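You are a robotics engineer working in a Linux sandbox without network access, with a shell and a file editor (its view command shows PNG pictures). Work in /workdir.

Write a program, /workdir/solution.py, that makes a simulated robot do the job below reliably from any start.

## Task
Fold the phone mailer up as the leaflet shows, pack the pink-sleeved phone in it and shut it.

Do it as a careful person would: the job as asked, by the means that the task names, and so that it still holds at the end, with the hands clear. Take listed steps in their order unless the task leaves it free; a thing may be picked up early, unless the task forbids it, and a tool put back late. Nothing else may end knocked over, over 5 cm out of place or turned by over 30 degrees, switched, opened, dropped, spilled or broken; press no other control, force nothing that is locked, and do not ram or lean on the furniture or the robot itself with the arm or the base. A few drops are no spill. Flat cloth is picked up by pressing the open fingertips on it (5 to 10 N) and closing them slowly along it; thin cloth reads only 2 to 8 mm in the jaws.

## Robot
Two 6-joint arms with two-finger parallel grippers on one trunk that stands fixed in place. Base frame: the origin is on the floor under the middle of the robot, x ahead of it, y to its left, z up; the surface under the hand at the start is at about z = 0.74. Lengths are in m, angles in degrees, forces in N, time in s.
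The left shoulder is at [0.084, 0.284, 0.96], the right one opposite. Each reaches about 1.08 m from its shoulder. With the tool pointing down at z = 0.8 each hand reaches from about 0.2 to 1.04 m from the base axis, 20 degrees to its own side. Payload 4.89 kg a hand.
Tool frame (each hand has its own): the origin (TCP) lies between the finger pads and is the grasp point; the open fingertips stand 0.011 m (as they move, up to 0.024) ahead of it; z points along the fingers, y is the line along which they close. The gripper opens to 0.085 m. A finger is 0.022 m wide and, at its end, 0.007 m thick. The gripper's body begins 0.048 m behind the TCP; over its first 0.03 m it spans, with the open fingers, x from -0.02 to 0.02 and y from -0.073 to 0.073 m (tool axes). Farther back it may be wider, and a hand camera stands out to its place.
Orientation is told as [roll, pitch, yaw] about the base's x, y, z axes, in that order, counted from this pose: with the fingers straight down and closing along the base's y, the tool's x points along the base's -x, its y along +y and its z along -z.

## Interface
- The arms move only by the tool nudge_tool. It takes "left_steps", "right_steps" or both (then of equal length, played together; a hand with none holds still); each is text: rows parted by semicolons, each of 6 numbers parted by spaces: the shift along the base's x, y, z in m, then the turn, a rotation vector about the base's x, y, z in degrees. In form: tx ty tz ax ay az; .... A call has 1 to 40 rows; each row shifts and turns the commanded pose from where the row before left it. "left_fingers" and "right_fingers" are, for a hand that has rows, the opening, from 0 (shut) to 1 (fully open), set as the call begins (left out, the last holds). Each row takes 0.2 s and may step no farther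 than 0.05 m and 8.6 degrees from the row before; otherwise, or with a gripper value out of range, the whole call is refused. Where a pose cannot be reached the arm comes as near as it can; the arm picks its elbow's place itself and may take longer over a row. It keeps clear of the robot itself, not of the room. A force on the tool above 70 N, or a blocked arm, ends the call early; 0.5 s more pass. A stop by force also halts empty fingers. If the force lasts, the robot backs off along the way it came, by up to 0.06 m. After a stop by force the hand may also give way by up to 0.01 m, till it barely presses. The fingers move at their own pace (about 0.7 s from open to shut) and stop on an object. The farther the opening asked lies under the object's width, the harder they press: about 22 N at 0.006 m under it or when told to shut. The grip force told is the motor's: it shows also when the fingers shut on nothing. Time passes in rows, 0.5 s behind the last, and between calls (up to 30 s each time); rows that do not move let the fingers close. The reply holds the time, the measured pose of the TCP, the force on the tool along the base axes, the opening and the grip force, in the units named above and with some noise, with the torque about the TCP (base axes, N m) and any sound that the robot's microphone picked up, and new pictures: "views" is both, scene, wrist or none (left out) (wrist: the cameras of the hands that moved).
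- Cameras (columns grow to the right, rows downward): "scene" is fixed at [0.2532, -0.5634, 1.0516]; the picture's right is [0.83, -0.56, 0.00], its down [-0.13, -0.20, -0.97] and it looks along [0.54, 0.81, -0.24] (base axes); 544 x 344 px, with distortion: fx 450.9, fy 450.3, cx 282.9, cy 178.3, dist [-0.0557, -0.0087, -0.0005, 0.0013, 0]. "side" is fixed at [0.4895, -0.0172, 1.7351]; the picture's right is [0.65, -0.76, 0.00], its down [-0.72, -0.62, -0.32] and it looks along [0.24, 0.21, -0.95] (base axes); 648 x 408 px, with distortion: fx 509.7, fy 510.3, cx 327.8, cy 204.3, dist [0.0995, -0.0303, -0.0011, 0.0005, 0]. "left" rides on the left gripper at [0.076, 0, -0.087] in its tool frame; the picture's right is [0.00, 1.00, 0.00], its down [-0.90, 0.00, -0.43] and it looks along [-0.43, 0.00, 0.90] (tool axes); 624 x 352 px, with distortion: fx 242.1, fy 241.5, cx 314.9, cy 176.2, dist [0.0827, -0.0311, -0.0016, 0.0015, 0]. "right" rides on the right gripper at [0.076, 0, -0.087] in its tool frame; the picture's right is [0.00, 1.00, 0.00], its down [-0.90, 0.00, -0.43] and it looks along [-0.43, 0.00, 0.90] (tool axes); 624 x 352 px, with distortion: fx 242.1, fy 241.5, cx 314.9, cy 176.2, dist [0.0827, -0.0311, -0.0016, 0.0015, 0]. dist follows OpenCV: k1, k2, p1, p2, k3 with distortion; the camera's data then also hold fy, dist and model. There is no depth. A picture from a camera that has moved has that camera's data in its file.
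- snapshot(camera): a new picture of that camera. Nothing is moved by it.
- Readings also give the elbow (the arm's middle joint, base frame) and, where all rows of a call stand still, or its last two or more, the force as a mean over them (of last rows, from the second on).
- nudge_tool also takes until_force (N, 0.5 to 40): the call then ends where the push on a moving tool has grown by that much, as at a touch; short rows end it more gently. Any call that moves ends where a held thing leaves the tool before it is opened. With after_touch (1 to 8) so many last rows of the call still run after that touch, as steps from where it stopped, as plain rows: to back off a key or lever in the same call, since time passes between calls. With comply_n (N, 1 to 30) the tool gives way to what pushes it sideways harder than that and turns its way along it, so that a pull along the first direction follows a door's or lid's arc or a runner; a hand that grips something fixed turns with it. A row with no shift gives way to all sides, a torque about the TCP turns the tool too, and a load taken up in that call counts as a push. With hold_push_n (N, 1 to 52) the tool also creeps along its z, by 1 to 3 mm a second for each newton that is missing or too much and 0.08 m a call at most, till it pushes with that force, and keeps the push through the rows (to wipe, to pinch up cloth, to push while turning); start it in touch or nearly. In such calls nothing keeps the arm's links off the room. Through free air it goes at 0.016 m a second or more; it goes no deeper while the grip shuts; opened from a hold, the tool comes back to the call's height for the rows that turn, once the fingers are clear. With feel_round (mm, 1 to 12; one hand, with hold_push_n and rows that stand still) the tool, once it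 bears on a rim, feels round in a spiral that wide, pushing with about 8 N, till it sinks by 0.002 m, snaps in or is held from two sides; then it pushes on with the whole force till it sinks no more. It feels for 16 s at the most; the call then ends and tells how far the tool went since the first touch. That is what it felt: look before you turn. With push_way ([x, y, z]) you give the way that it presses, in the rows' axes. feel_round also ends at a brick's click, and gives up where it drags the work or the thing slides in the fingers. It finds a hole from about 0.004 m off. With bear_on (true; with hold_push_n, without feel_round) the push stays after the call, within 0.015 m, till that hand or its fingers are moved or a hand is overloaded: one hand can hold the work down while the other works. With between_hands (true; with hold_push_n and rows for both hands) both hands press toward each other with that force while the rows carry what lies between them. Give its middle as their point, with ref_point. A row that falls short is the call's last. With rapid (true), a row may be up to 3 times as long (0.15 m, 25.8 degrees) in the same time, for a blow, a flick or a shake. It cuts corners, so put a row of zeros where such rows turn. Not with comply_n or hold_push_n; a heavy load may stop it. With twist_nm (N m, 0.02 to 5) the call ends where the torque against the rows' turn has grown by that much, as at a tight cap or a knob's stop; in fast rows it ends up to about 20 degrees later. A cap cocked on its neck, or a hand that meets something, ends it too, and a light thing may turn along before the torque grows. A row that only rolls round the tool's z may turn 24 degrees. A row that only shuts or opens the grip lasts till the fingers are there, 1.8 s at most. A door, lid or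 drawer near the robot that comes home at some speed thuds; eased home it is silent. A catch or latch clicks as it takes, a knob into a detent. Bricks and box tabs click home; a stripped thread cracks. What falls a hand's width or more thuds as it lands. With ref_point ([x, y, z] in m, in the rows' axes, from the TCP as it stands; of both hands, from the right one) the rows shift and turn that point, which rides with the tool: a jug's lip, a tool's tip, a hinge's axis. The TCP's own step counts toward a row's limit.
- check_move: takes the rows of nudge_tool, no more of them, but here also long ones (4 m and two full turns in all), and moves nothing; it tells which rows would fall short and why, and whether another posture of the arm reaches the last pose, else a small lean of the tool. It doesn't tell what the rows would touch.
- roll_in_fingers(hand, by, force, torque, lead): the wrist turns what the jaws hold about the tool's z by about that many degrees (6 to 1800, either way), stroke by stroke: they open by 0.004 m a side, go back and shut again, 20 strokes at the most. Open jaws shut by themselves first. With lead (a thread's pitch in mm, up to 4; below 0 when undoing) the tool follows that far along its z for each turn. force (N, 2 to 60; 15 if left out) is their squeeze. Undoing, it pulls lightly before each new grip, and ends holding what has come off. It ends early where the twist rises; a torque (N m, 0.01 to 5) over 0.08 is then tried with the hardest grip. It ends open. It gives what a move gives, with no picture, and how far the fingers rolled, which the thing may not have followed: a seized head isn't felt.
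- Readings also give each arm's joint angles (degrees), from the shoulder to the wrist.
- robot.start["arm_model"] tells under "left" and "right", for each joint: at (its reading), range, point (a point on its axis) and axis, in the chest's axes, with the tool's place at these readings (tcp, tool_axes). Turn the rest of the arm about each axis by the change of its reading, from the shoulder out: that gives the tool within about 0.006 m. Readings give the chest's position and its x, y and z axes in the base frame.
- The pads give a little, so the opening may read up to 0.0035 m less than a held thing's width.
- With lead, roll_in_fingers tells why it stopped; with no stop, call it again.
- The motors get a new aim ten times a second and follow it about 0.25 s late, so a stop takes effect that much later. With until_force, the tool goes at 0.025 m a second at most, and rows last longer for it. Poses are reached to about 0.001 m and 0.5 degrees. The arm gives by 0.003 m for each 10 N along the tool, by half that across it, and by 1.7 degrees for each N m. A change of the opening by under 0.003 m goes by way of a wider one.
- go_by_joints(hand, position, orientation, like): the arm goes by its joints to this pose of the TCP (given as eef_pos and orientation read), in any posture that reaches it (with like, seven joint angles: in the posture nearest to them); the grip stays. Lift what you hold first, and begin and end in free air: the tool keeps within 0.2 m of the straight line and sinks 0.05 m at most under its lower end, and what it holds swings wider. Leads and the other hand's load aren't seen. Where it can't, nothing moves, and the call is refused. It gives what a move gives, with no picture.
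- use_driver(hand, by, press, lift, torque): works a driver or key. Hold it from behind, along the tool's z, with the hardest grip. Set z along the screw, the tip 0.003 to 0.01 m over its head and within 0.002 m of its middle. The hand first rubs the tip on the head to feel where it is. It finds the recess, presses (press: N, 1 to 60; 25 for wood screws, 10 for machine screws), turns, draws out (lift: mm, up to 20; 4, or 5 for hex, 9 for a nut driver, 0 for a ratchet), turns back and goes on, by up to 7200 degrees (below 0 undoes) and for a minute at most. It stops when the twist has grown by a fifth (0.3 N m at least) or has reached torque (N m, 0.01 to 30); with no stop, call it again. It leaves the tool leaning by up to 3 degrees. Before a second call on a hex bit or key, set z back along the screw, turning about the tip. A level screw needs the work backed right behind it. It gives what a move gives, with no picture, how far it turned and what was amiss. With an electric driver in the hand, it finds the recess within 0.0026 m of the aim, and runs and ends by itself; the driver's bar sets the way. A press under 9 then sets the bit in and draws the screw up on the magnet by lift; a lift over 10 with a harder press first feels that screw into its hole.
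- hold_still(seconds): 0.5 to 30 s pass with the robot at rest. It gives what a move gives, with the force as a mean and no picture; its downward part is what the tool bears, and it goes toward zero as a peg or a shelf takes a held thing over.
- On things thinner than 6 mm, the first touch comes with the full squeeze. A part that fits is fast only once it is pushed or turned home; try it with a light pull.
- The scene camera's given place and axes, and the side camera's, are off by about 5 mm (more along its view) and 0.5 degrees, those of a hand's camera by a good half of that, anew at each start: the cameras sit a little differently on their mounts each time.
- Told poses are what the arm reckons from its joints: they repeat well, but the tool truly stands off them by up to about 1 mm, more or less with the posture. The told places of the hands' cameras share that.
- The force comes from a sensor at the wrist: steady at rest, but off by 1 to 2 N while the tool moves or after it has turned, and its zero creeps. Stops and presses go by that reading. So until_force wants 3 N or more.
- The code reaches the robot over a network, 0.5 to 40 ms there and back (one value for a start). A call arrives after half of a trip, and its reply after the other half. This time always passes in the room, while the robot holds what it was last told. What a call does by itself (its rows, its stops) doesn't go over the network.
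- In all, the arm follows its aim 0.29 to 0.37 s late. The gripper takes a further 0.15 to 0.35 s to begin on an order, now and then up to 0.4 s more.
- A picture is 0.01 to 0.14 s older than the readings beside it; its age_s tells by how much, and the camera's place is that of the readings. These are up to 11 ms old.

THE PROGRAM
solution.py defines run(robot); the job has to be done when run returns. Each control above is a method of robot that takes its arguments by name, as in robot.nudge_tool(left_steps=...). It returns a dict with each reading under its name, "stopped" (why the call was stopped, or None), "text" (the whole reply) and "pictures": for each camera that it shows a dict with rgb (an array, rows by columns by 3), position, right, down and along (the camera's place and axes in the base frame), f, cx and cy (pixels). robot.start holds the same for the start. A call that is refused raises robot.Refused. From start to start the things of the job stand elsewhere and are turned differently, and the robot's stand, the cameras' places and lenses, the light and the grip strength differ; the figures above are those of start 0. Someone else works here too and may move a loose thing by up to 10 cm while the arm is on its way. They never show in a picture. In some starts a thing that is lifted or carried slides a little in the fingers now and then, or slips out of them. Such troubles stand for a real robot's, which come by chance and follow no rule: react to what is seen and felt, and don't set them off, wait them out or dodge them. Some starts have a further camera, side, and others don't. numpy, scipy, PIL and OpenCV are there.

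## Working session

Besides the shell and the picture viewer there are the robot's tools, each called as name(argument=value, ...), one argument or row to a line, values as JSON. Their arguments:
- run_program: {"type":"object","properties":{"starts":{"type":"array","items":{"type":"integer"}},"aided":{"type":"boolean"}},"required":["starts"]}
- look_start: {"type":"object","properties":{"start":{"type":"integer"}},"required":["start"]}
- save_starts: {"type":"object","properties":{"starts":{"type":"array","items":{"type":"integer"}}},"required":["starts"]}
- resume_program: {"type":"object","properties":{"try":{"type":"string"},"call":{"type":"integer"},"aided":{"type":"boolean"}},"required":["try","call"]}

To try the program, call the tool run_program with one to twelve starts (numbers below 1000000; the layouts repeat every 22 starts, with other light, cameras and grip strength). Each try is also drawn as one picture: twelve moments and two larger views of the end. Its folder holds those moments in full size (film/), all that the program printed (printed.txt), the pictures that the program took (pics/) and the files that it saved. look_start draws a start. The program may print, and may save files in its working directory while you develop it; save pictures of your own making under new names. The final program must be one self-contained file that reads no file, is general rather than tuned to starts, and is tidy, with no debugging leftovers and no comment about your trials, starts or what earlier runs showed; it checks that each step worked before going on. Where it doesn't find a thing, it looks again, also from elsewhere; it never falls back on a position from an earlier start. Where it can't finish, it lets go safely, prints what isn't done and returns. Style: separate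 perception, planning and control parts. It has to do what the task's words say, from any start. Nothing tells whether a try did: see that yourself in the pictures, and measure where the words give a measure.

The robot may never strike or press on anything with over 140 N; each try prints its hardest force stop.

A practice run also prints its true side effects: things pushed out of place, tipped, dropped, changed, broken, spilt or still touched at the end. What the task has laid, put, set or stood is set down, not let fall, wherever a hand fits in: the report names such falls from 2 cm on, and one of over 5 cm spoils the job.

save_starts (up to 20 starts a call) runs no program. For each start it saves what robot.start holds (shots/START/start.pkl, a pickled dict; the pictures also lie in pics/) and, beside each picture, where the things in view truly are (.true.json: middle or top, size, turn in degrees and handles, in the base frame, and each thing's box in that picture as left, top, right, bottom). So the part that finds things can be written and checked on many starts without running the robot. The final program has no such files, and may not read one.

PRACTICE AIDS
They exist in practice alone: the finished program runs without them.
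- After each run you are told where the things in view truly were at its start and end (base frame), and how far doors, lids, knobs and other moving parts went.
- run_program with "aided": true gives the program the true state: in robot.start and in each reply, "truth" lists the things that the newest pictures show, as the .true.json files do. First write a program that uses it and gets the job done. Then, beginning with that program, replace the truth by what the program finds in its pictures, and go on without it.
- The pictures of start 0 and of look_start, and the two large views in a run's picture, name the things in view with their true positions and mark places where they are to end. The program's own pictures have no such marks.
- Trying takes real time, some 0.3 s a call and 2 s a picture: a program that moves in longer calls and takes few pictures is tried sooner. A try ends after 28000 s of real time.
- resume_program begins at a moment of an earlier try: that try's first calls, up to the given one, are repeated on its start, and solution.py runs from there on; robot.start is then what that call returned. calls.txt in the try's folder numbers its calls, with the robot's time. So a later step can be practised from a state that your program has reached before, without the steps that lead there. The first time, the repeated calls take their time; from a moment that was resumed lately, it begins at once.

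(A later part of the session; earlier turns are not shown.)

```bash
cd /workdir; cat src/c_paths.py
```

```text
# ============================================================================
# Planning: paths of the fingertips, in the box frame
# ============================================================================

FRONT = -90         # azimuth of the box's front
LID_BACK = 25       # how far the lid leans back once the back wall stands
PACKING = 4         # the last stage; the folds before it take four, on alternate sides of the box

# A stretch of motion: poses to pass, the opening to take at its start, mm for
# each row, and seconds to stay at its end so that a crease takes its set.
Move = namedtuple('Move', 'poses grip speed dwell', defaults=(None, 40, 0))
# A fingertip that pins the box down, and the force that it is to feel.
Hold = namedtuple('Hold', 'point axes force')


def attitude(camera, lean_x=0.0, lean_y=0.0):
    """Fingers down with the camera at this azimuth, then the wrist leaning toward x and y."""
    x = heading(camera)
    return rotation(-lean_y * X) @ rotation(lean_x * Y) @ np.c_[x, np.cross(x, Z), -Z]


def outside(side):
    return FRONT + 90 * side


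def tip_ahead(opening):
    """How far the fingertips' ends stand ahead of the TCP."""
    return np.sqrt(57.5 ** 2 - (opening / 2 - 5.7) ** 2) - 33.2


def tip_corners(axes):
    """The corners of the shut fingertips' end, from its middle."""
    return grid([-11, 11], [-7, 7], [0]) @ axes.T


def tip_extent(axes, way):
    return (tip_corners(axes) @ way).max()


def face_on(point, axes, push, overlap=0):
    """The pose in which the shut fingers' face toward `push` meets the point, that far from their end."""
    corners = tip_corners(axes)
    lead = corners @ push
    middle = corners[lead > lead.max() - 3].mean(0)
    return point + axes[:, 2] * overlap - middle - push * (lead.max() - middle @ push), axes


def raised(pose, by):
    return pose[0] + by, pose[1]


class Crease:
    """A level crease through a point; its panel lies toward `outward` at angle 0."""

    def __init__(self, x, y, outward):
        self.origin, self.outward = vec(x, y, CARD / 2), outward
        self.axis = np.cross(outward, Z)

    def radial(self, angle):
        return self.outward * cosd(angle) + Z * sind(angle)

    def tangent(self, angle):
        return self.radial(angle + 90)

    def point(self, angle, radius, along=0.0, above=-CARD / 2):
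        return self.origin + radius * self.radial(angle) + above * self.tangent(angle) + along * self.axis


def park_pose(side):
    """Where the working hand waits and looks between two folds."""
    return vec(160 * side, -60, 170), attitude(FRONT)


def inside_view():
    return vec(0, -70, 170), attitude(FRONT)


def wait_point(side):
    """Where the holding hand waits and turns, while the work is on this side."""
    return vec(-150 * side, -50, 115)


def survey_poses(side):
    """Views of the flat blank from several sides, which tell how the hand's camera sits."""
    return [park_pose(side), (vec(120 * side, -10, 170), attitude(FRONT + 50 * side)),
            (vec(140 * side, 20, 170), attitude(FRONT + 110 * side)),
            (vec(40 * side, -70, 170), attitude(FRONT - 45 * side))]


def back_wall_hold(side):
    return Hold(vec(0, -30, CARD), attitude(FRONT, -35 * side, -20), vec(-2 * side, -8, 30))


def front_wall_hold(side):
    return Hold(vec(5 * side, 14, CARD), attitude(FRONT, -35 * side), vec(0, 8, 30))


def base_hold(side):
    return Hold(vec(-35 * side, -7, CARD), attitude(outside(-side), -15 * side), vec(-6 * side, 0, 30))


def rim_hold(side):
    return Hold(vec(-107 * side, -5, RIM - 2), attitude(outside(-side), -16 * side), vec(-2 * side, 0, 32))


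def main_hold(stage):
    return rim_hold if stage == PACKING else base_hold


def hold_moves(hold):
    """Over the place, just above the card, and pressing."""
    touch = hold.point + Z * tip_extent(hold.axes, -Z)
    above = vec(touch[0], touch[1] - 28, max(touch[2] + 30, 85))
    return [Move([(above, hold.axes)], grip=0), Move([(touch + 5 * Z, hold.axes)], speed=10),
            Move([(touch - 5 * Z, hold.axes)], speed=3)]


class EdgeLift:
    """Lifting a flat panel by friction, with a fingertip's face pressed against its edge."""

    def __init__(self, crease, radius, along, normal, axes, force, top):
        self.crease, self.radius, self.along, self.normal = crease, radius, along, normal
        self.axes, self.force, self.top = axes, force, top

    def pose(self, angle, squeeze):
        turn = rotation(self.crease.axis * angle)
        edge = np.cross(Z, self.normal)
        follow = aligning(edge, turn @ edge)
        point = self.crease.point(angle, self.radius, self.along) + turn @ (0.3 * Z - squeeze * self.normal)
        return face_on(point, follow @ self.axes, -follow @ self.normal)

    def approach(self):
        return Move([raised(self.pose(0, -9), 35 * Z), self.pose(0, -7)], grip=0)

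    def lift(self, squeeze):
        return Move([self.pose(angle, squeeze) for angle in steps(0, self.top, min(10, 800 / self.radius))[1:]])

    def leave(self):
        return Move([self.pose(self.top, -6)], speed=10)

    def moves(self):
        return [self.approach(), self.lift(5), self.leave()]


class Overfold:
    """Pressing a wall far past upright, so that it springs back to about upright."""

    def __init__(self, crease, along, axes, start, top):
        self.crease, self.along, self.axes, self.start, self.top = crease, along, axes, start, top

    def pose(self, angle):
        push = self.crease.tangent(angle)
        point = self.crease.point(angle, np.interp(angle, [100, 170], [34, 40]), self.along, -1)
        return point - push * tip_extent(self.axes, push), self.axes

    def sweep(self, first, last):
        return Move([self.pose(angle) for angle in steps(first, last, 10)])

    def wall_angle(self, pose):
        """The angle of the wall under a fingertip that is truly at this pose."""
        corners = tip_corners(pose[1]) + pose[0] - self.crease.origin
        out, up = corners @ self.crease.outward, corners[:, 2]
        return np.degrees(np.arctan2(up, out) + np.arcsin(CARD / 2 / np.hypot(out, up))).max() - 3

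    def moves(self):
        return [self.sweep(self.start, self.top + 20), self.sweep(self.top + 20, 75)]


# A wall's fold: the lift of an edge, the moves that raise it, its overfold and the way out.
WallFold = namedtuple('WallFold', 'lift rise overfold leave')


def back_wall_fold(side):
    """The back wall is raised by the lid, whose wing has an edge that a finger can get under.

    The finger slides down to the wall only once that is nearly upright, and backs
    off as it does so: else its friction would fold the lid instead.
    """
    crease, normal = Crease(0, 59, Y), unit((15 * side, 43, 0))
    along, radius, camera = 113 * side, 101.7, FRONT - 19 * side
    lift = EdgeLift(Crease(0, 112, Y), radius, along, normal, attitude(camera), 12, 38)
    pushing, pressing = attitude(camera, 25 * side), attitude(FRONT, 30 * side, 15)

    def at_lid(wall, squeeze):
        lid = wall + np.interp(wall, [0, 12], [11, 21])
        point = crease.point(wall, 53, along, 0) + (radius - squeeze) * crease.radial(lid)
        return face_on(point - CARD / 2 * crease.tangent(lid), pushing, -normal, 15)

    def at_wall(angle, radius, along):
        return face_on(crease.point(angle, radius, along * side, 1), pressing, crease.tangent(angle))

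    rise = [Move([raised(at_lid(0, -12), 40 * Z), at_lid(0, -8)], speed=25),
            Move([at_lid(angle, 2) for angle in steps(0, 68, 5)]),
            Move([at_wall(*place) for place in ((94, 134, 98), (107, 134, 85), (88, 96, 82), (80, 66, 80),
                                                (87, 53, 72), (102, 42, 55))], speed=15)]
    overfold = Overfold(crease, 50 * side, pressing, 102, 151)
    leave = Move([raised(overfold.pose(75), vec(60 * side, 40, 0)), (vec(185 * side, 115, 80), attitude(FRONT, 15 * side))])
    return WallFold(lift, rise, overfold, leave)


def front_wall_fold(side):
    crease, along, radius = Crease(0, -59, -Y), -35 * side, 53
    lift = EdgeLift(crease, radius, along, -Y, attitude(FRONT), 15, 48)
    pushing = attitude(FRONT, 0, -15)

    def at_edge(angle, squeeze):
        return face_on(crease.point(angle, radius - squeeze, along), pushing, -pushing[:, 0], 9)

    def at_face(angle):
        axes = attitude(FRONT, side * np.interp(angle, [80, 110], [0, 25]), -15)
        return face_on(crease.point(angle, 43, along, 1), axes, crease.tangent(angle))

    rise = [Move([raised(at_edge(18, -10), 20 * Z), raised(at_edge(18, 0), -8 * Y)], speed=20),
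            Move([at_edge(angle, np.interp(angle, [40, 60], [3, 0])) for angle in steps(18, 70, 10)]
                 + [at_face(angle) for angle in steps(80, 110, 10)])]
    overfold = Overfold(crease, along, at_face(110)[1], 115, 146)
    leave = Move([raised(overfold.pose(75), vec(0, -20, 10)), (vec(70 * side, -105, 90), attitude(FRONT, 15 * side))])
    return WallFold(lift, rise, overfold, leave)


def ear_moves(side, end):
    """Sweep the ear at the front (end -1) or back (+1) in, nearly flat against its wall."""
    hinge = vec(100 * side, 59 * end, 0)

    def pose(angle, off=0):
        axes = attitude(FRONT, side * np.interp(angle, [80, 130], [48, 35]),
                        -end * np.interp(angle, [100, 150], [0, 18]))
        radial = vec(side * cosd(angle), -end * sind(angle), 0)
        push = vec(-side * sind(angle), -end * cosd(angle), 0)
        corners = tip_corners(axes)
        leading = corners[np.argmax(corners @ push)]
        radius = np.interp(angle, [0, 90, 140], [42, 35, 40]) - leading @ radial * np.interp(angle, [90, 140], [0, 1])
        point = hinge + radius * radial - push * (leading @ push + 1 + off)
        point[2] = tip_extent(axes, -Z) + np.interp(angle, [30, 90], [12, 6.5])
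        return point, axes

    start = pose(-48, 8)
    return [Move([raised(start, vec(65 * side, 18 * end, 58)), raised(start, 15 * end * Y)], grip=0),
            Move([pose(angle) for angle in steps(-48, 166, 12)], dwell=10),
            Move([pose(angle) for angle in steps(166, 75, 15)[1:]]
                 + [(pose(75)[0] + vec(45 * side, 0, 70), attitude(FRONT, 30 * side))])]


def upright_moves(side, end):
    """Press a folded ear's top down, which pulls its wall upright."""
    over, near, top, down, up = ((vec(96 * side, y * end, z), attitude(outside(side), 0, -8 * (end > 0)))
                                 for y, z in ((34, 80), (34, 60), (33, 54), (26, 47), (26, 80)))
    return [Move([over, near], grip=0), Move([top, down], speed=3), Move([up])]


def side_lift(side):
    return EdgeLift(Crease(159 * side, 0, side * X), 54, 0, side * X, attitude(outside(side)), 12, 56)


def side_raise_moves(side):
    """Raise the side wall by its lifted inner half, then crease its top over the ears."""
    crease, axes = Crease(103 * side, 0, side * X), attitude(outside(side))

    def pose(wall, strip, inner, squeeze=2):
        bend = crease.origin + 53.3 * crease.radial(wall) + 6.7 * crease.radial(wall + strip)
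        angle = wall + strip + inner
        push = crease.tangent(angle)
        if angle < 80:
            return face_on(bend + (50 - squeeze) * crease.radial(angle) - CARD / 2 * push, axes, -side * X, 13)
        return bend + 37 * crease.radial(angle) - push * (tip_extent(axes, push) + 0.5), axes

    def at(x, z, lean):
        leaning = attitude(outside(side), lean * side)
        return vec(x * side, 0, z) + 11 * leaning[:, 0], leaning

    start = pose(0, 0, 17, 0)
    return [Move([raised(start, vec(15 * side, 0, 30)), raised(start, 10 * side * X)], speed=25),
            Move([pose(0, 0, 17)], speed=6),
            Move([pose(wall, 0.55 * min(wall, 20), 17 + 0.85 * min(wall, 20)) for wall in steps(0, 40, 7)[1:]]
                 + [pose(wall, 11, 30, 0) for wall in steps(40, 90, 7)[1:]]),
            Move([at(139, 92, 0), at(184, 82, 0), at(185, 69, 25)], speed=20),
            Move([at(104, 69, 25)], speed=12),
            Move([at(92, 66, 15), at(80, 61, 0), at(68, 60, 0)], speed=4),
            Move([at(68, 45, 0)], speed=3, dwell=8),
            Move([at(72, 62, 0), at(110, 90, 0), at(150, 120, 0)], speed=15)]


def astride_side(side, x, z, lean, opening):
    """The open fingers on both sides of the side wall, with the outer one's end at x and z."""
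    half = max(opening, 9.7) / 2
    return vec(side * (x - half * cosd(lean)), 0, z + half * sind(lean)), attitude(FRONT, lean * side)


def side_roll_moves(side):
    """Take the side wall between the open fingers and bring it upright."""
    pose = partial(astride_side, side)
    return [Move([pose(200, 85, 35, 55), pose(190, 40, 48, 55)], grip=55),
            Move([pose(x, z, 48, 55) for x, z in ((150, 39), (125, 35), (105, 28))], speed=8),
            *(Move([pose(104.8, z, lean, opening)] * 2, opening, 6)
              for lean, opening, z in ((30, 48, 28), (15, 40, 28), (0, 35, 22)))]


def side_pinch_moves(side):
    """Pinch the upright side wall low down, which brings its tabs over their slots."""
    return [Move([astride_side(side, 104.8, 6, 0, opening)] * 2, opening, 6) for opening in (35, 22, 14, 8)]


def side_seat_moves(side):
    """Press the rolled wall's top, so that its tabs click into their slots."""
    over, near, down, clear = ((vec(98 * side, 0, z), attitude(outside(side))) for z in (110, 64, 47, 100))
    return [Move([over], grip=0), Move([near]), Move([down], speed=3, dwell=3), Move([near, clear], speed=10)]


def on_lid(back, x, ahead, up, axes):
    """A pose given from the lid's crease in the axes of the lid, which leans back by this angle."""
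    lean = rotation(-back * X)
    return vec(0, 61, 54.4) + lean @ vec(x, -ahead, up), lean @ axes


# A fold in the shut fingers: the moves up to the grip, and those after it.
GripFold = namedtuple('GripFold', 'take fold')


def wing_fold(side, flip):
    """Twist the wing forward in the fingers, then pinch it flat against the lid."""
    camera = outside(side) + flip
    axes = attitude(camera, 35 * side)

    def twisted(angle, out=0):
        turn = rotation(-side * angle * Z)
        point = vec(92 * side, 0, 72) + turn @ (16 * side * X - axes[:, 2] * out)
        return on_lid(LID_BACK, point[0], -point[1], point[2], turn @ axes)

    def astride(x, ahead, opening):
        return on_lid(LID_BACK, x * side, ahead + opening / 2, 72, attitude(camera, 48 * side))

    take = [Move([raised(twisted(0, 50), vec(12 * side, -30, 0)), twisted(0, 45)], grip=50),
            Move([twisted(0)], speed=20), Move([twisted(0)] * 4, grip=0)]
    fold = [Move([twisted(angle) for angle in np.r_[steps(0, 115, 8)[1:], steps(115, 62, 8)[1:]]]),
            Move([twisted(62)] * 3, grip=30), Move([twisted(62, 50)], speed=20),
            Move([astride(150, 5, 34), astride(138, -8, 34)], grip=34), Move([astride(85, -6, 34)], speed=8),
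            Move([astride(80, -2, 26)] * 2 + [astride(66, -2, 26)], 26, 6),
            Move([astride(66, -2, 16)] * 3, 16), Move([astride(66, -2, 9)] * 3, 7, dwell=4),
            Move([astride(66, -2, 28)] * 2, 28, 5), Move([astride(66, -3, 56)] * 2, 56, 5),
            Move([astride(135, -3, 56)])]
    return GripFold(take, fold)


def flap_fold(side, flip):
    """Bend the tuck flap forward, but not so far that it would not press on the front wall."""
    def pose(back, lean, above=10):
        axes = attitude(outside(side) + flip, 0, -lean)
        return on_lid(back, 45 * side, 0, 115, np.eye(3))[0] - axes[:, 2] * above, axes

    start = pose(LID_BACK + 6, 0)
    take = [Move([raised(start, vec(100 * side, -20, 45)), raised(start, 45 * Z)], grip=70),
            Move([start], speed=20), Move([start] * 4, grip=0)]
    fold = [Move([pose(LID_BACK + 6 + 24 * share, 45 * share) for share in steps(0, 1, 0.1)[1:]]
                 + [pose(LID_BACK + 30 * share, 22 + 23 * share) for share in steps(1, 0, 0.15)[1:]]),
            Move([pose(LID_BACK, 22)] * 3, grip=40),
            Move([pose(LID_BACK, 22, 60), raised(pose(LID_BACK, 22, 60), 100 * side * X)])]
    return GripFold(take, fold)


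# Shutting the lid: the moves that bring it forward, the one that tucks its flap in, and those that press it home.
Shutting = namedtuple('Shutting', 'swing tuck press')


def shutting(side, lead=3):
    """The front finger pushes the flap, `lead` mm further than geometry asks; the back one rides on the lid."""
    opening, x = 46, -15 * side

    def way(angle):
        return vec(0, -sind(angle), cosd(angle))

    def pose(lid, flap=56):
        axes = attitude(outside(side), 0, -np.interp(lid, [-10, 30, 48, 72], [18, 0, 0, 24]))
        push = way(lid + flap + 90)
        corners = -np.sign(axes[1, 1]) * np.outer([opening / 2, opening / 2 + 7], axes[:, 1])
        contact = (vec(x, 63.5, 54.3) + 115 * way(lid) + 31 * way(lid + flap)
                   + push * (np.interp(flap, [56, 100], [0, lead]) - CARD / 2))
        return contact - corners[np.argmax(corners @ push)], axes

    def pressing(z):
        return vec(x, -33 - opening / 2 * cosd(30), z - opening / 2 * sind(30)), attitude(outside(side), 0, -30)

    start = pose(-50)
    swing = [Move([raised(start, vec(100 * side, -110, 70)), raised(start, vec(0, -30, 70)), start], grip=opening),
             Move([pose(lid) for lid in steps(-50, 50, 7)[1:]], speed=20)]
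    tuck = Move([pose(lid, np.interp(lid, [50, 57], [56, 108])) for lid in (*steps(50, 57, 1), *steps(60, 71, 3))], speed=8)
    press = [Move([raised(pose(71, 108), vec(0, -16, 1))], speed=4),
             Move([pressing(75), pressing(54)], speed=6, dwell=8), Move([pressing(62)], speed=3), Move([pressing(130)])]
    return Shutting(swing, tuck, press)


def stage_paths(stage, side):
    """The working and the holding hand's paths in one of the stages, each as a list of variants."""
    folds, holds = [[[Move([park_pose(side)])]]], [main_hold(stage)(side)]
    if stage == 0:
        holds += [back_wall_hold(side), front_wall_hold(side)]
        for fold in (back_wall_fold(side), front_wall_fold(side)):
            folds.append([fold.lift.moves() + fold.rise + fold.overfold.moves() + [fold.leave]])
    if stage in (0, 1):
        folds += [[moves(side, end)] for moves in (ear_moves, upright_moves) for end in (-1, 1)]
    if stage in (1, 2):
        folds += [[side_lift(side).moves() + side_raise_moves(side)], [side_seat_moves(side)],
                  [side_roll_moves(side) + side_pinch_moves(side)]]
    if stage in (2, 3):
        folds.append([sum(wing_fold(side, flip), []) for flip in (0, 180)])
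    if stage == 3:
        folds.append([sum(flap_fold(side, flip), []) for flip in (0, 180)])
    if stage == PACKING:
        swing, tuck, press = shutting(side)
        folds.append([swing + [tuck] + press])
    return ([[poses_via(park_pose(side)[0], moves) for moves in fold] for fold in folds],
            [[poses_via(wait_point(side), hold_moves(hold))] for hold in holds])


def poses_via(point, moves):
    """The poses of moves that begin and end at this point."""
    poses = [pose for move in moves for pose in move.poses]
    return [(point, poses[0][1]), *poses, (point, poses[-1][1])]
```

```bash
cd /workdir; cat src/e_control.py src/z_dbg.py; cat dbg.sh build.sh dev/lg.sh
```

```text
# ============================================================================
# Control: the arms and the cameras
# ============================================================================

MAX_OPENING = 85.0
GIVE = 0.36     # mm that an arm gives for each N
TOOL_DOWN = np.diag([-1.0, 1.0, -1.0])


class Arms:
    """Moves the fingertips through poses of the base frame."""

    def __init__(self, robot):
        self.robot, self.reading = robot, robot.start
        self.aim = {hand: self.tcp(hand) for hand in HANDS}
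        self.grip = {hand: self.opening(hand) for hand in HANDS}
        self.clicks = 0

    def tcp(self, hand):
        turn = Rotation.from_euler('xyz', self.reading[hand + '_orientation'], degrees=True)
        return 1000 * vec(*self.reading[hand + '_eef_pos']), turn.as_matrix() @ TOOL_DOWN

    def opening(self, hand):
        return np.clip(1000 * self.reading[hand + '_opening'], 0, MAX_OPENING)

    def force(self, hand):
        return vec(*self.reading[hand + '_ft_force'])

    def pose(self, hand):
        """The fingertips' commanded pose."""
        point, axes = self.aim[hand]
        return point + axes[:, 2] * tip_ahead(self.grip[hand]), axes

    def measured(self, hand):
        point, axes = self.tcp(hand)
        return point + axes[:, 2] * tip_ahead(self.opening(hand)), axes

    def take(self, reply):
        self.reading = reply
        self.clicks += sum(line.count('click') for line in re.findall(r'heard:.*', reply['text']))

    def wait(self, seconds):
        self.take(self.robot.hold_still(seconds=seconds))

    def move(self, hand, poses, grip=None, speed=40, until_force=None):
        """Pass the poses; True if a touch of until_force ended that."""
        if grip is not None:
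            self.grip[hand] = grip
        path = [self.pose(hand)]
        for pose in poses:
            path += glide(hand, path[-1], pose, speed)
        path = [(point - axes[:, 2] * tip_ahead(self.grip[hand]), axes) for point, axes in path[1:]]
        options = {} if until_force is None else {'until_force': until_force}
        if grip is not None:
            options[hand + '_fingers'] = grip / MAX_OPENING
        while path:
            held = self.aim[other(hand)]
            stop = self.send({hand: path[:40]}, options)
            options.pop(hand + '_fingers', None)
            if not stop:
                path = path[40:]
            elif 'left the tool' in stop:
                path = path[int(re.search(r'row (\d+)', stop).group(1)) - 1:]
                self.recover({hand: path.pop(0), other(hand): held})
            elif until_force and 'limit' not in stop:
                return True
            else:
                raise Trouble(stop)
        miss = np.linalg.norm(self.tcp(hand)[0] - self.aim[hand][0])
        if miss > 12 + 0.7 * np.linalg.norm(self.force(hand)):
            self.aim[hand] = self.tcp(hand)
            raise Trouble(f'the {hand} hand fell {miss:.0f} mm short')
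        return False

    def steady(self, hand):
        """Let the hand come to rest in free air, and count its aim from where it then is."""
        self.move(hand, [self.pose(hand)] * 2)
        self.aim[hand] = self.tcp(hand)

    def shift(self, hand, by, **options):
        return self.move(hand, [raised(self.pose(hand), by)], **options)

    def send(self, paths, options):
        """One call with a row for each of the TCPs' poses; why it was stopped, if it was."""
        rows = {}
        for hand, path in paths.items():
            rows[hand + '_steps'] = ';'.join(
                ' '.join(f'{value:.6f}' for value in (*(b[0] - a[0]) / 1000, *rotvec_of(b[1] @ a[1].T)))
                for a, b in zip([self.aim[hand], *path], path))
        self.take(self.robot.nudge_tool(**rows, **options))
        if self.reading['stopped']:
            self.aim = {hand: self.tcp(hand) for hand in HANDS}
        else:
            self.aim.update({hand: path[-1] for hand, path in paths.items()})
        return self.reading['stopped']

    def recover(self, goals):
        """Take up both TCPs' aims again: any stop drops them, and with that the holding hand's press."""
        for _ in range(3):
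            paths = {hand: glide(hand, self.aim[hand], goal, 6) for hand, goal in goals.items()}
            rows = max(map(len, paths.values()))
            stop = self.send({hand: path + path[-1:] * (rows - len(path)) for hand, path in paths.items()}, {})
            if not stop:
                return
        raise Trouble(stop)

    def press(self, hand, force, zero):
        """Shift the hand till it feels this force."""
        for _ in range(3):
            missing = force - (self.force(hand) - zero)
            if np.abs(missing).max() < 2:
                break
            self.shift(hand, -GIVE * missing, speed=4)

    def touch_down(self, hand, height, force):
        """Lower the hand till it bears on something at about this height; that thing's true height."""
        point, axes = self.pose(hand)
        self.move(hand, [(vec(*point[:2], height + 14), axes)], speed=15)
        zero = self.force(hand)
        if not self.shift(hand, -28 * Z, speed=1.5, until_force=4):
            raise Trouble('nothing was under the fingers')
        self.press(hand, (self.force(hand) - zero) * (1, 1, 0) + force * Z, zero)
        return self.measured(hand)[0][2]


class Cameras:
    """Takes views, and keeps what is known of each camera's mount and colour cast."""

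    def __init__(self, robot):
        self.robot, self.mounts, self.greys = robot, {}, {}

    def view(self, name):
        picture = self.robot.snapshot(camera=name)['pictures'][name]
        return View(name, picture, self.mounts.get(name, np.zeros(6)), self.greys.get(name))

    def balance(self, views, blank):
        for view in views:
            if view.balance(blank):
                self.greys[view.name] = view.grey




# ---------------------------------------------------------------- practice only
import base64, pickle, traceback
np.set_printoptions(precision=1, suppress=True, linewidth=200)
STATE = None
STOP_AT = 99
VERBOSE = 0


class Spy:
    def __init__(s, robot):
        s.r, s.start, s.Refused, s.n, s.truth, s.fresh, s.old = robot, robot.start, robot.Refused, 0, {}, set(), {}
        s.note(robot.start); s.logged = {}

    def note(s, rep):
        tr = rep.get('truth') or []
        s.fresh = {t['name'] for t in tr} if rep.get('pictures') else s.fresh
        s.truth.update({t['name']: t for t in tr})
        return rep

    def call(s, name, **a):
        s.n += 1
        rep = s.note(getattr(s.r, name)(**a))
        for l in rep['text'].split('\n'):
            if l.startswith('heard') or l.startswith('stopped') and 'until_force' not in a and 'left the tool' not in l or 'short' in l:
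                print('   !!%d' % s.n, l.replace('the commanded pose is now the measured one', '')[:90])
        s.log(name, a, rep)
        return rep

    def log(s, name, a, rep):
        j = s.job; out = '%d %s' % (s.n, name[0])
        if name != 'snapshot':
            A = Arms.__new__(Arms); A.reading = rep
            hs = [h for h in HANDS if h + '_steps' in a] or (j.hands()[:1])
            out += ' %s%s F%s o%.0f H%s' % (hs[0][0], fm(j.box.from_base(A.measured(hs[0])[0])), fm(A.force(hs[0]) @ j.box.axes), A.opening(hs[0]), fm(A.force(other(hs[0])) @ j.box.axes))
        for t in rep.get('truth') or []:
            n = t['name']
            if 'now' in t and abs(t['now'] - s.logged.get(n, 0)) > 1.5:
                s.logged[n] = t['now']; out += ' %s=%.0f' % (''.join(w[0] for w in n[13:].split()).upper(), t['now'])
        if name == 'snapshot': out += ' ' + s.err(j)
        if rep.get('stopped'): out += ' STOP ' + rep['stopped'][:60]
        open('log.txt', 'a').write(out + '\n')

    def nudge_tool(s, **a): return s.call('nudge_tool', **a)
    def hold_still(s, **a): return s.call('hold_still', **a)
    def snapshot(s, **a): return s.call('snapshot', **a)

    def frame(s):
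        m = s.truth.get('phone mailer')
        if not m: return None
        L = {'front wall': (0, -59), 'back wall': (0, 59), 'left outer wall': (-103, 0), 'right outer wall': (103, 0)}
        P = [(L[n[13:]], t['pivot'][:2]) for n, t in s.truth.items() if n[13:] in L and n in s.fresh] + [((0, 0), m['centre'][:2])]
        a = np.array([complex(*p[0]) for p in P]) / 1000; c = np.array([complex(*p[1]) for p in P])
        r = ((c - c.mean()) * np.conj(a - a.mean())).sum() + 1e-2 * np.exp(1j * np.radians(m['yaw'])); r /= abs(r); o = c.mean() - r * a.mean()
        return Frame((o.real * 1000, o.imag * 1000, 740), np.degrees(np.angle(r)))

    def angles(s, job):
        if 'truth' not in s.start and not s.truth: return ''
        try: s.snapshot(camera=s.__dict__.get('cam', 'side'))
        except s.Refused: s.cam = 'scene'; s.n -= 1; s.snapshot(camera='scene')
        ch = []
        for n in sorted(s.fresh):
            t = s.truth[n]
            if 'now' in t and abs(t['now'] - s.old.get(n, 0)) > 1.5:
                s.old[n] = t['now']; ch.append('%s=%.0f' % (''.join(w[0] for w in n[13:].split()).upper(), t['now']))
        return s.err(job) + ' ' + ' '.join(ch)

    def err(s, job):
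        f = s.frame()
        return '' if f is None else 'err(%.1f %.1f %.1f)' % (*f.from_base(job.box.origin)[:2], wrap(job.box.yaw - f.yaw))


def fm(v): return '(' + ' '.join('%.1f' % x for x in v) + ')'


_fit = fit_edges
def fit_edges(*a):
    out = _fit(*a); fit_edges.n = out[1]
    return out


class Debug(Job):
    def track_box(s, view, d, a):
        fr = lambda f: f and (f.origin, f.yaw)
        case = [view.name, {k: v for k, v in view.picture.items()}, view.mount, view.grey, fr(s.box), s.flat, list(s.rolled), d, a, fr(s.spy.frame())]
        ok = super().track_box(view, d, a)
        pickle.dump(case + [ok, fr(s.box)], open('case%04d.pkl' % (s.spy.n * 4 + (d > 100) + 2 * (d > 30)), 'wb'))
        if VERBOSE or not ok: print('   track%d' % s.spy.n, view.name[0], d, fit_edges.n, ok, s.spy.err(s))
        return ok

    def work(s, *moves):
        for m in moves:
            if s.step == 3 and VERBOSE and len(m.poses) == 6 and m.speed == 15:
                for p in m.poses: super().work(Move([p], speed=15))
            elif s.step == 16 and VERBOSE and len(m.poses) > 10:
                for i in range(0, len(m.poses), 2): super().work(Move(m.poses[i:i + 2], speed=m.speed))
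            else:
                super().work(m)
            if VERBOSE > 1:
                s.spy.angles(s)

    def pin(s, kind):
        ok = super().pin(kind); h = s.holder[0]
        if VERBOSE or not ok: print('   pin', ok, fm(s.box.from_base(s.arms.measured(h)[0])), fm(s.arms.force(h) @ s.box.axes))
        return ok

    def hold(s, kind):
        n = s.spy.n; super().hold(kind)
        if s.spy.n > n and s.spy.truth:
            old = dict(s.spy.old); s.spy.angles(s); s.spy.old = old

    def press_ear(s, end):
        ok = super().press_ear(end)
        if not ok: print('   ear not felt', end, s.spy.angles(s))
        return ok

    def is_packed(s, phone):
        print('   in box', fm(s.box.from_base(phone.origin)), '%.1f' % ((phone.yaw - s.box.yaw + 90) % 180 - 90))
        return super().is_packed(phone)

    def drag(s, goal):
        if VERBOSE: print('   drag', fm(s.box.gap(goal)))
        return super().drag(goal)

    def carry(s, goal):
        if VERBOSE: print('   carry', fm(s.box.gap(goal)))
        return super().carry(goal)

    def transfer_phone(s, hand, take, put, above):
        t = s.spy.truth.get('pink-sleeved phone')
        ok = super().transfer_phone(hand, take, put, above)
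        print('   phone', hand, ok, fm(s.phone.origin), t and fm([*(s.phone.origin[:2] - 1000 * vec(*t['centre'][:2])), (s.phone.yaw - t['yaw']) % 180 - 90]))
        return ok


def run(robot):
    spy = Spy(robot); job = Debug(spy); job.spy = spy; spy.job = job; first = 0
    if STATE:
        first, spy.n, spy.old, mine, arms, cams = pickle.loads(base64.b64decode(STATE))
        tables = mine.pop('table')
        mine['box'], mine['phone'] = (f and Frame(*f) for f in (mine['box'], mine['phone']))
        frames = {}
        mine['stations'] = mine['stations'] and [Station(frames.setdefault(k, Frame(*f)), a, b) for k, f, a, b in mine['stations']]
        mine['holder'] = mine['holder'] and (mine['holder'][0], globals()[mine['holder'][1]])
        job.table = tables and Table(Frame(*tables[0]), *tables[1:], None)
        job.__dict__.update(mine); job.arms.__dict__.update(arms); job.cameras.__dict__.update(cams)
    todo = job.steps(); states = {}
    try:
        for i, (name, f) in list(enumerate(todo))[first:STOP_AT]:
            fr = lambda f: f and (f.origin, f.yaw)
            mine = {k: v for k, v in job.__dict__.items() if k not in ('arms', 'cameras', 'views', 'spy')}
            mine.update(box=fr(job.box), phone=fr(job.phone), table=job.table and (fr(job.table.edge), job.table.first, job.table.last),
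                        stations=job.stations and [(id(x.frame), fr(x.frame), x.side, x.hand) for x in job.stations], holder=job.holder and (job.holder[0], job.holder[1].__name__))
            states[i] = spy.n, pickle.dumps((i, spy.n, spy.old, mine, {k: v for k, v in job.arms.__dict__.items() if k not in ('robot', 'reading')}, {k: v for k, v in job.cameras.__dict__.items() if k != 'robot'}))
            pickle.dump(states, open('states.pkl', 'wb'))
            n0 = spy.n; job.step = i; open('log.txt', 'a').write('# %d %s\n' % (i, name)); f()
            if i == 0: print('plan', *['%s%+d %s' % (x.hand[0], x.side, fm([*x.frame.origin[:2], x.frame.yaw])) for j, x in enumerate(job.stations) if j == 0 or x.frame is not job.stations[0].frame])
            if i == 2: print('calib', fit_edges.n, 'z %.1f' % job.box.origin[2], *[k[0] + fm(v) for k, v in job.cameras.mounts.items()])
            if spy.truth and 'other side' not in name and i > 1: print('%d@%d' % (i, n0), name.split()[-2], name.split()[-1], spy.angles(job))
        print('DONE t=%.0f' % job.arms.reading['time_s'])
    except (Trouble, robot.Refused) as trouble:
        print('TROUBLE in step', i, '@%d' % n0, name, 'call', spy.n, ':', trouble, spy.angles(job))
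    job.let_go()
#!/bin/bash
# dbg.sh VERBOSE [STOP_AT [RUNDIR STEP]]
cd /workdir; python3 - "$@" <<'P'
import sys,pickle,base64,glob
a=sys.argv[1:]; s=open('src/z_dbg.py').read().replace('VERBOSE = 0','VERBOSE = '+a[0])
if len(a)>1: s=s.replace('STOP_AT = 99','STOP_AT = '+a[1])
if len(a)>2:
    d=glob.glob('runs/%s*'%a[2])[0]; n,st=pickle.load(open(glob.glob(d+'/**/states.pkl',recursive=True)[0],'rb'))[int(a[3])]
    s=s.replace('STATE = None','STATE = %r'%base64.b64encode(st)); print('resume',d,'call',n)
open('tmp/z.py','w').write(s)
P
./build.sh tmp/z.py; python3 -c "import ast;ast.parse(open('solution.py').read())"
#!/bin/bash
cd /workdir; cat src/[a-f]_*.py "$@" > solution.py
#!/bin/bash
# lg.sh RUN STEP [from to] : the log of one step
awk -v s="# $2 " 'index($0,"#")==1{p=(index($0,s)==1);next} p' /workdir/runs/$1*/log.txt | awk -v a=${3:-0} -v b=${4:-9999} '$1>=a && $1<=b' | sed 's/\.[0-9] / /g; s/\.[0-9])/)/g' | sed 's/ H(.*)//' 
```

```bash
cd /workdir; ./dbg.sh 1 4
```

```text
(no output)
```

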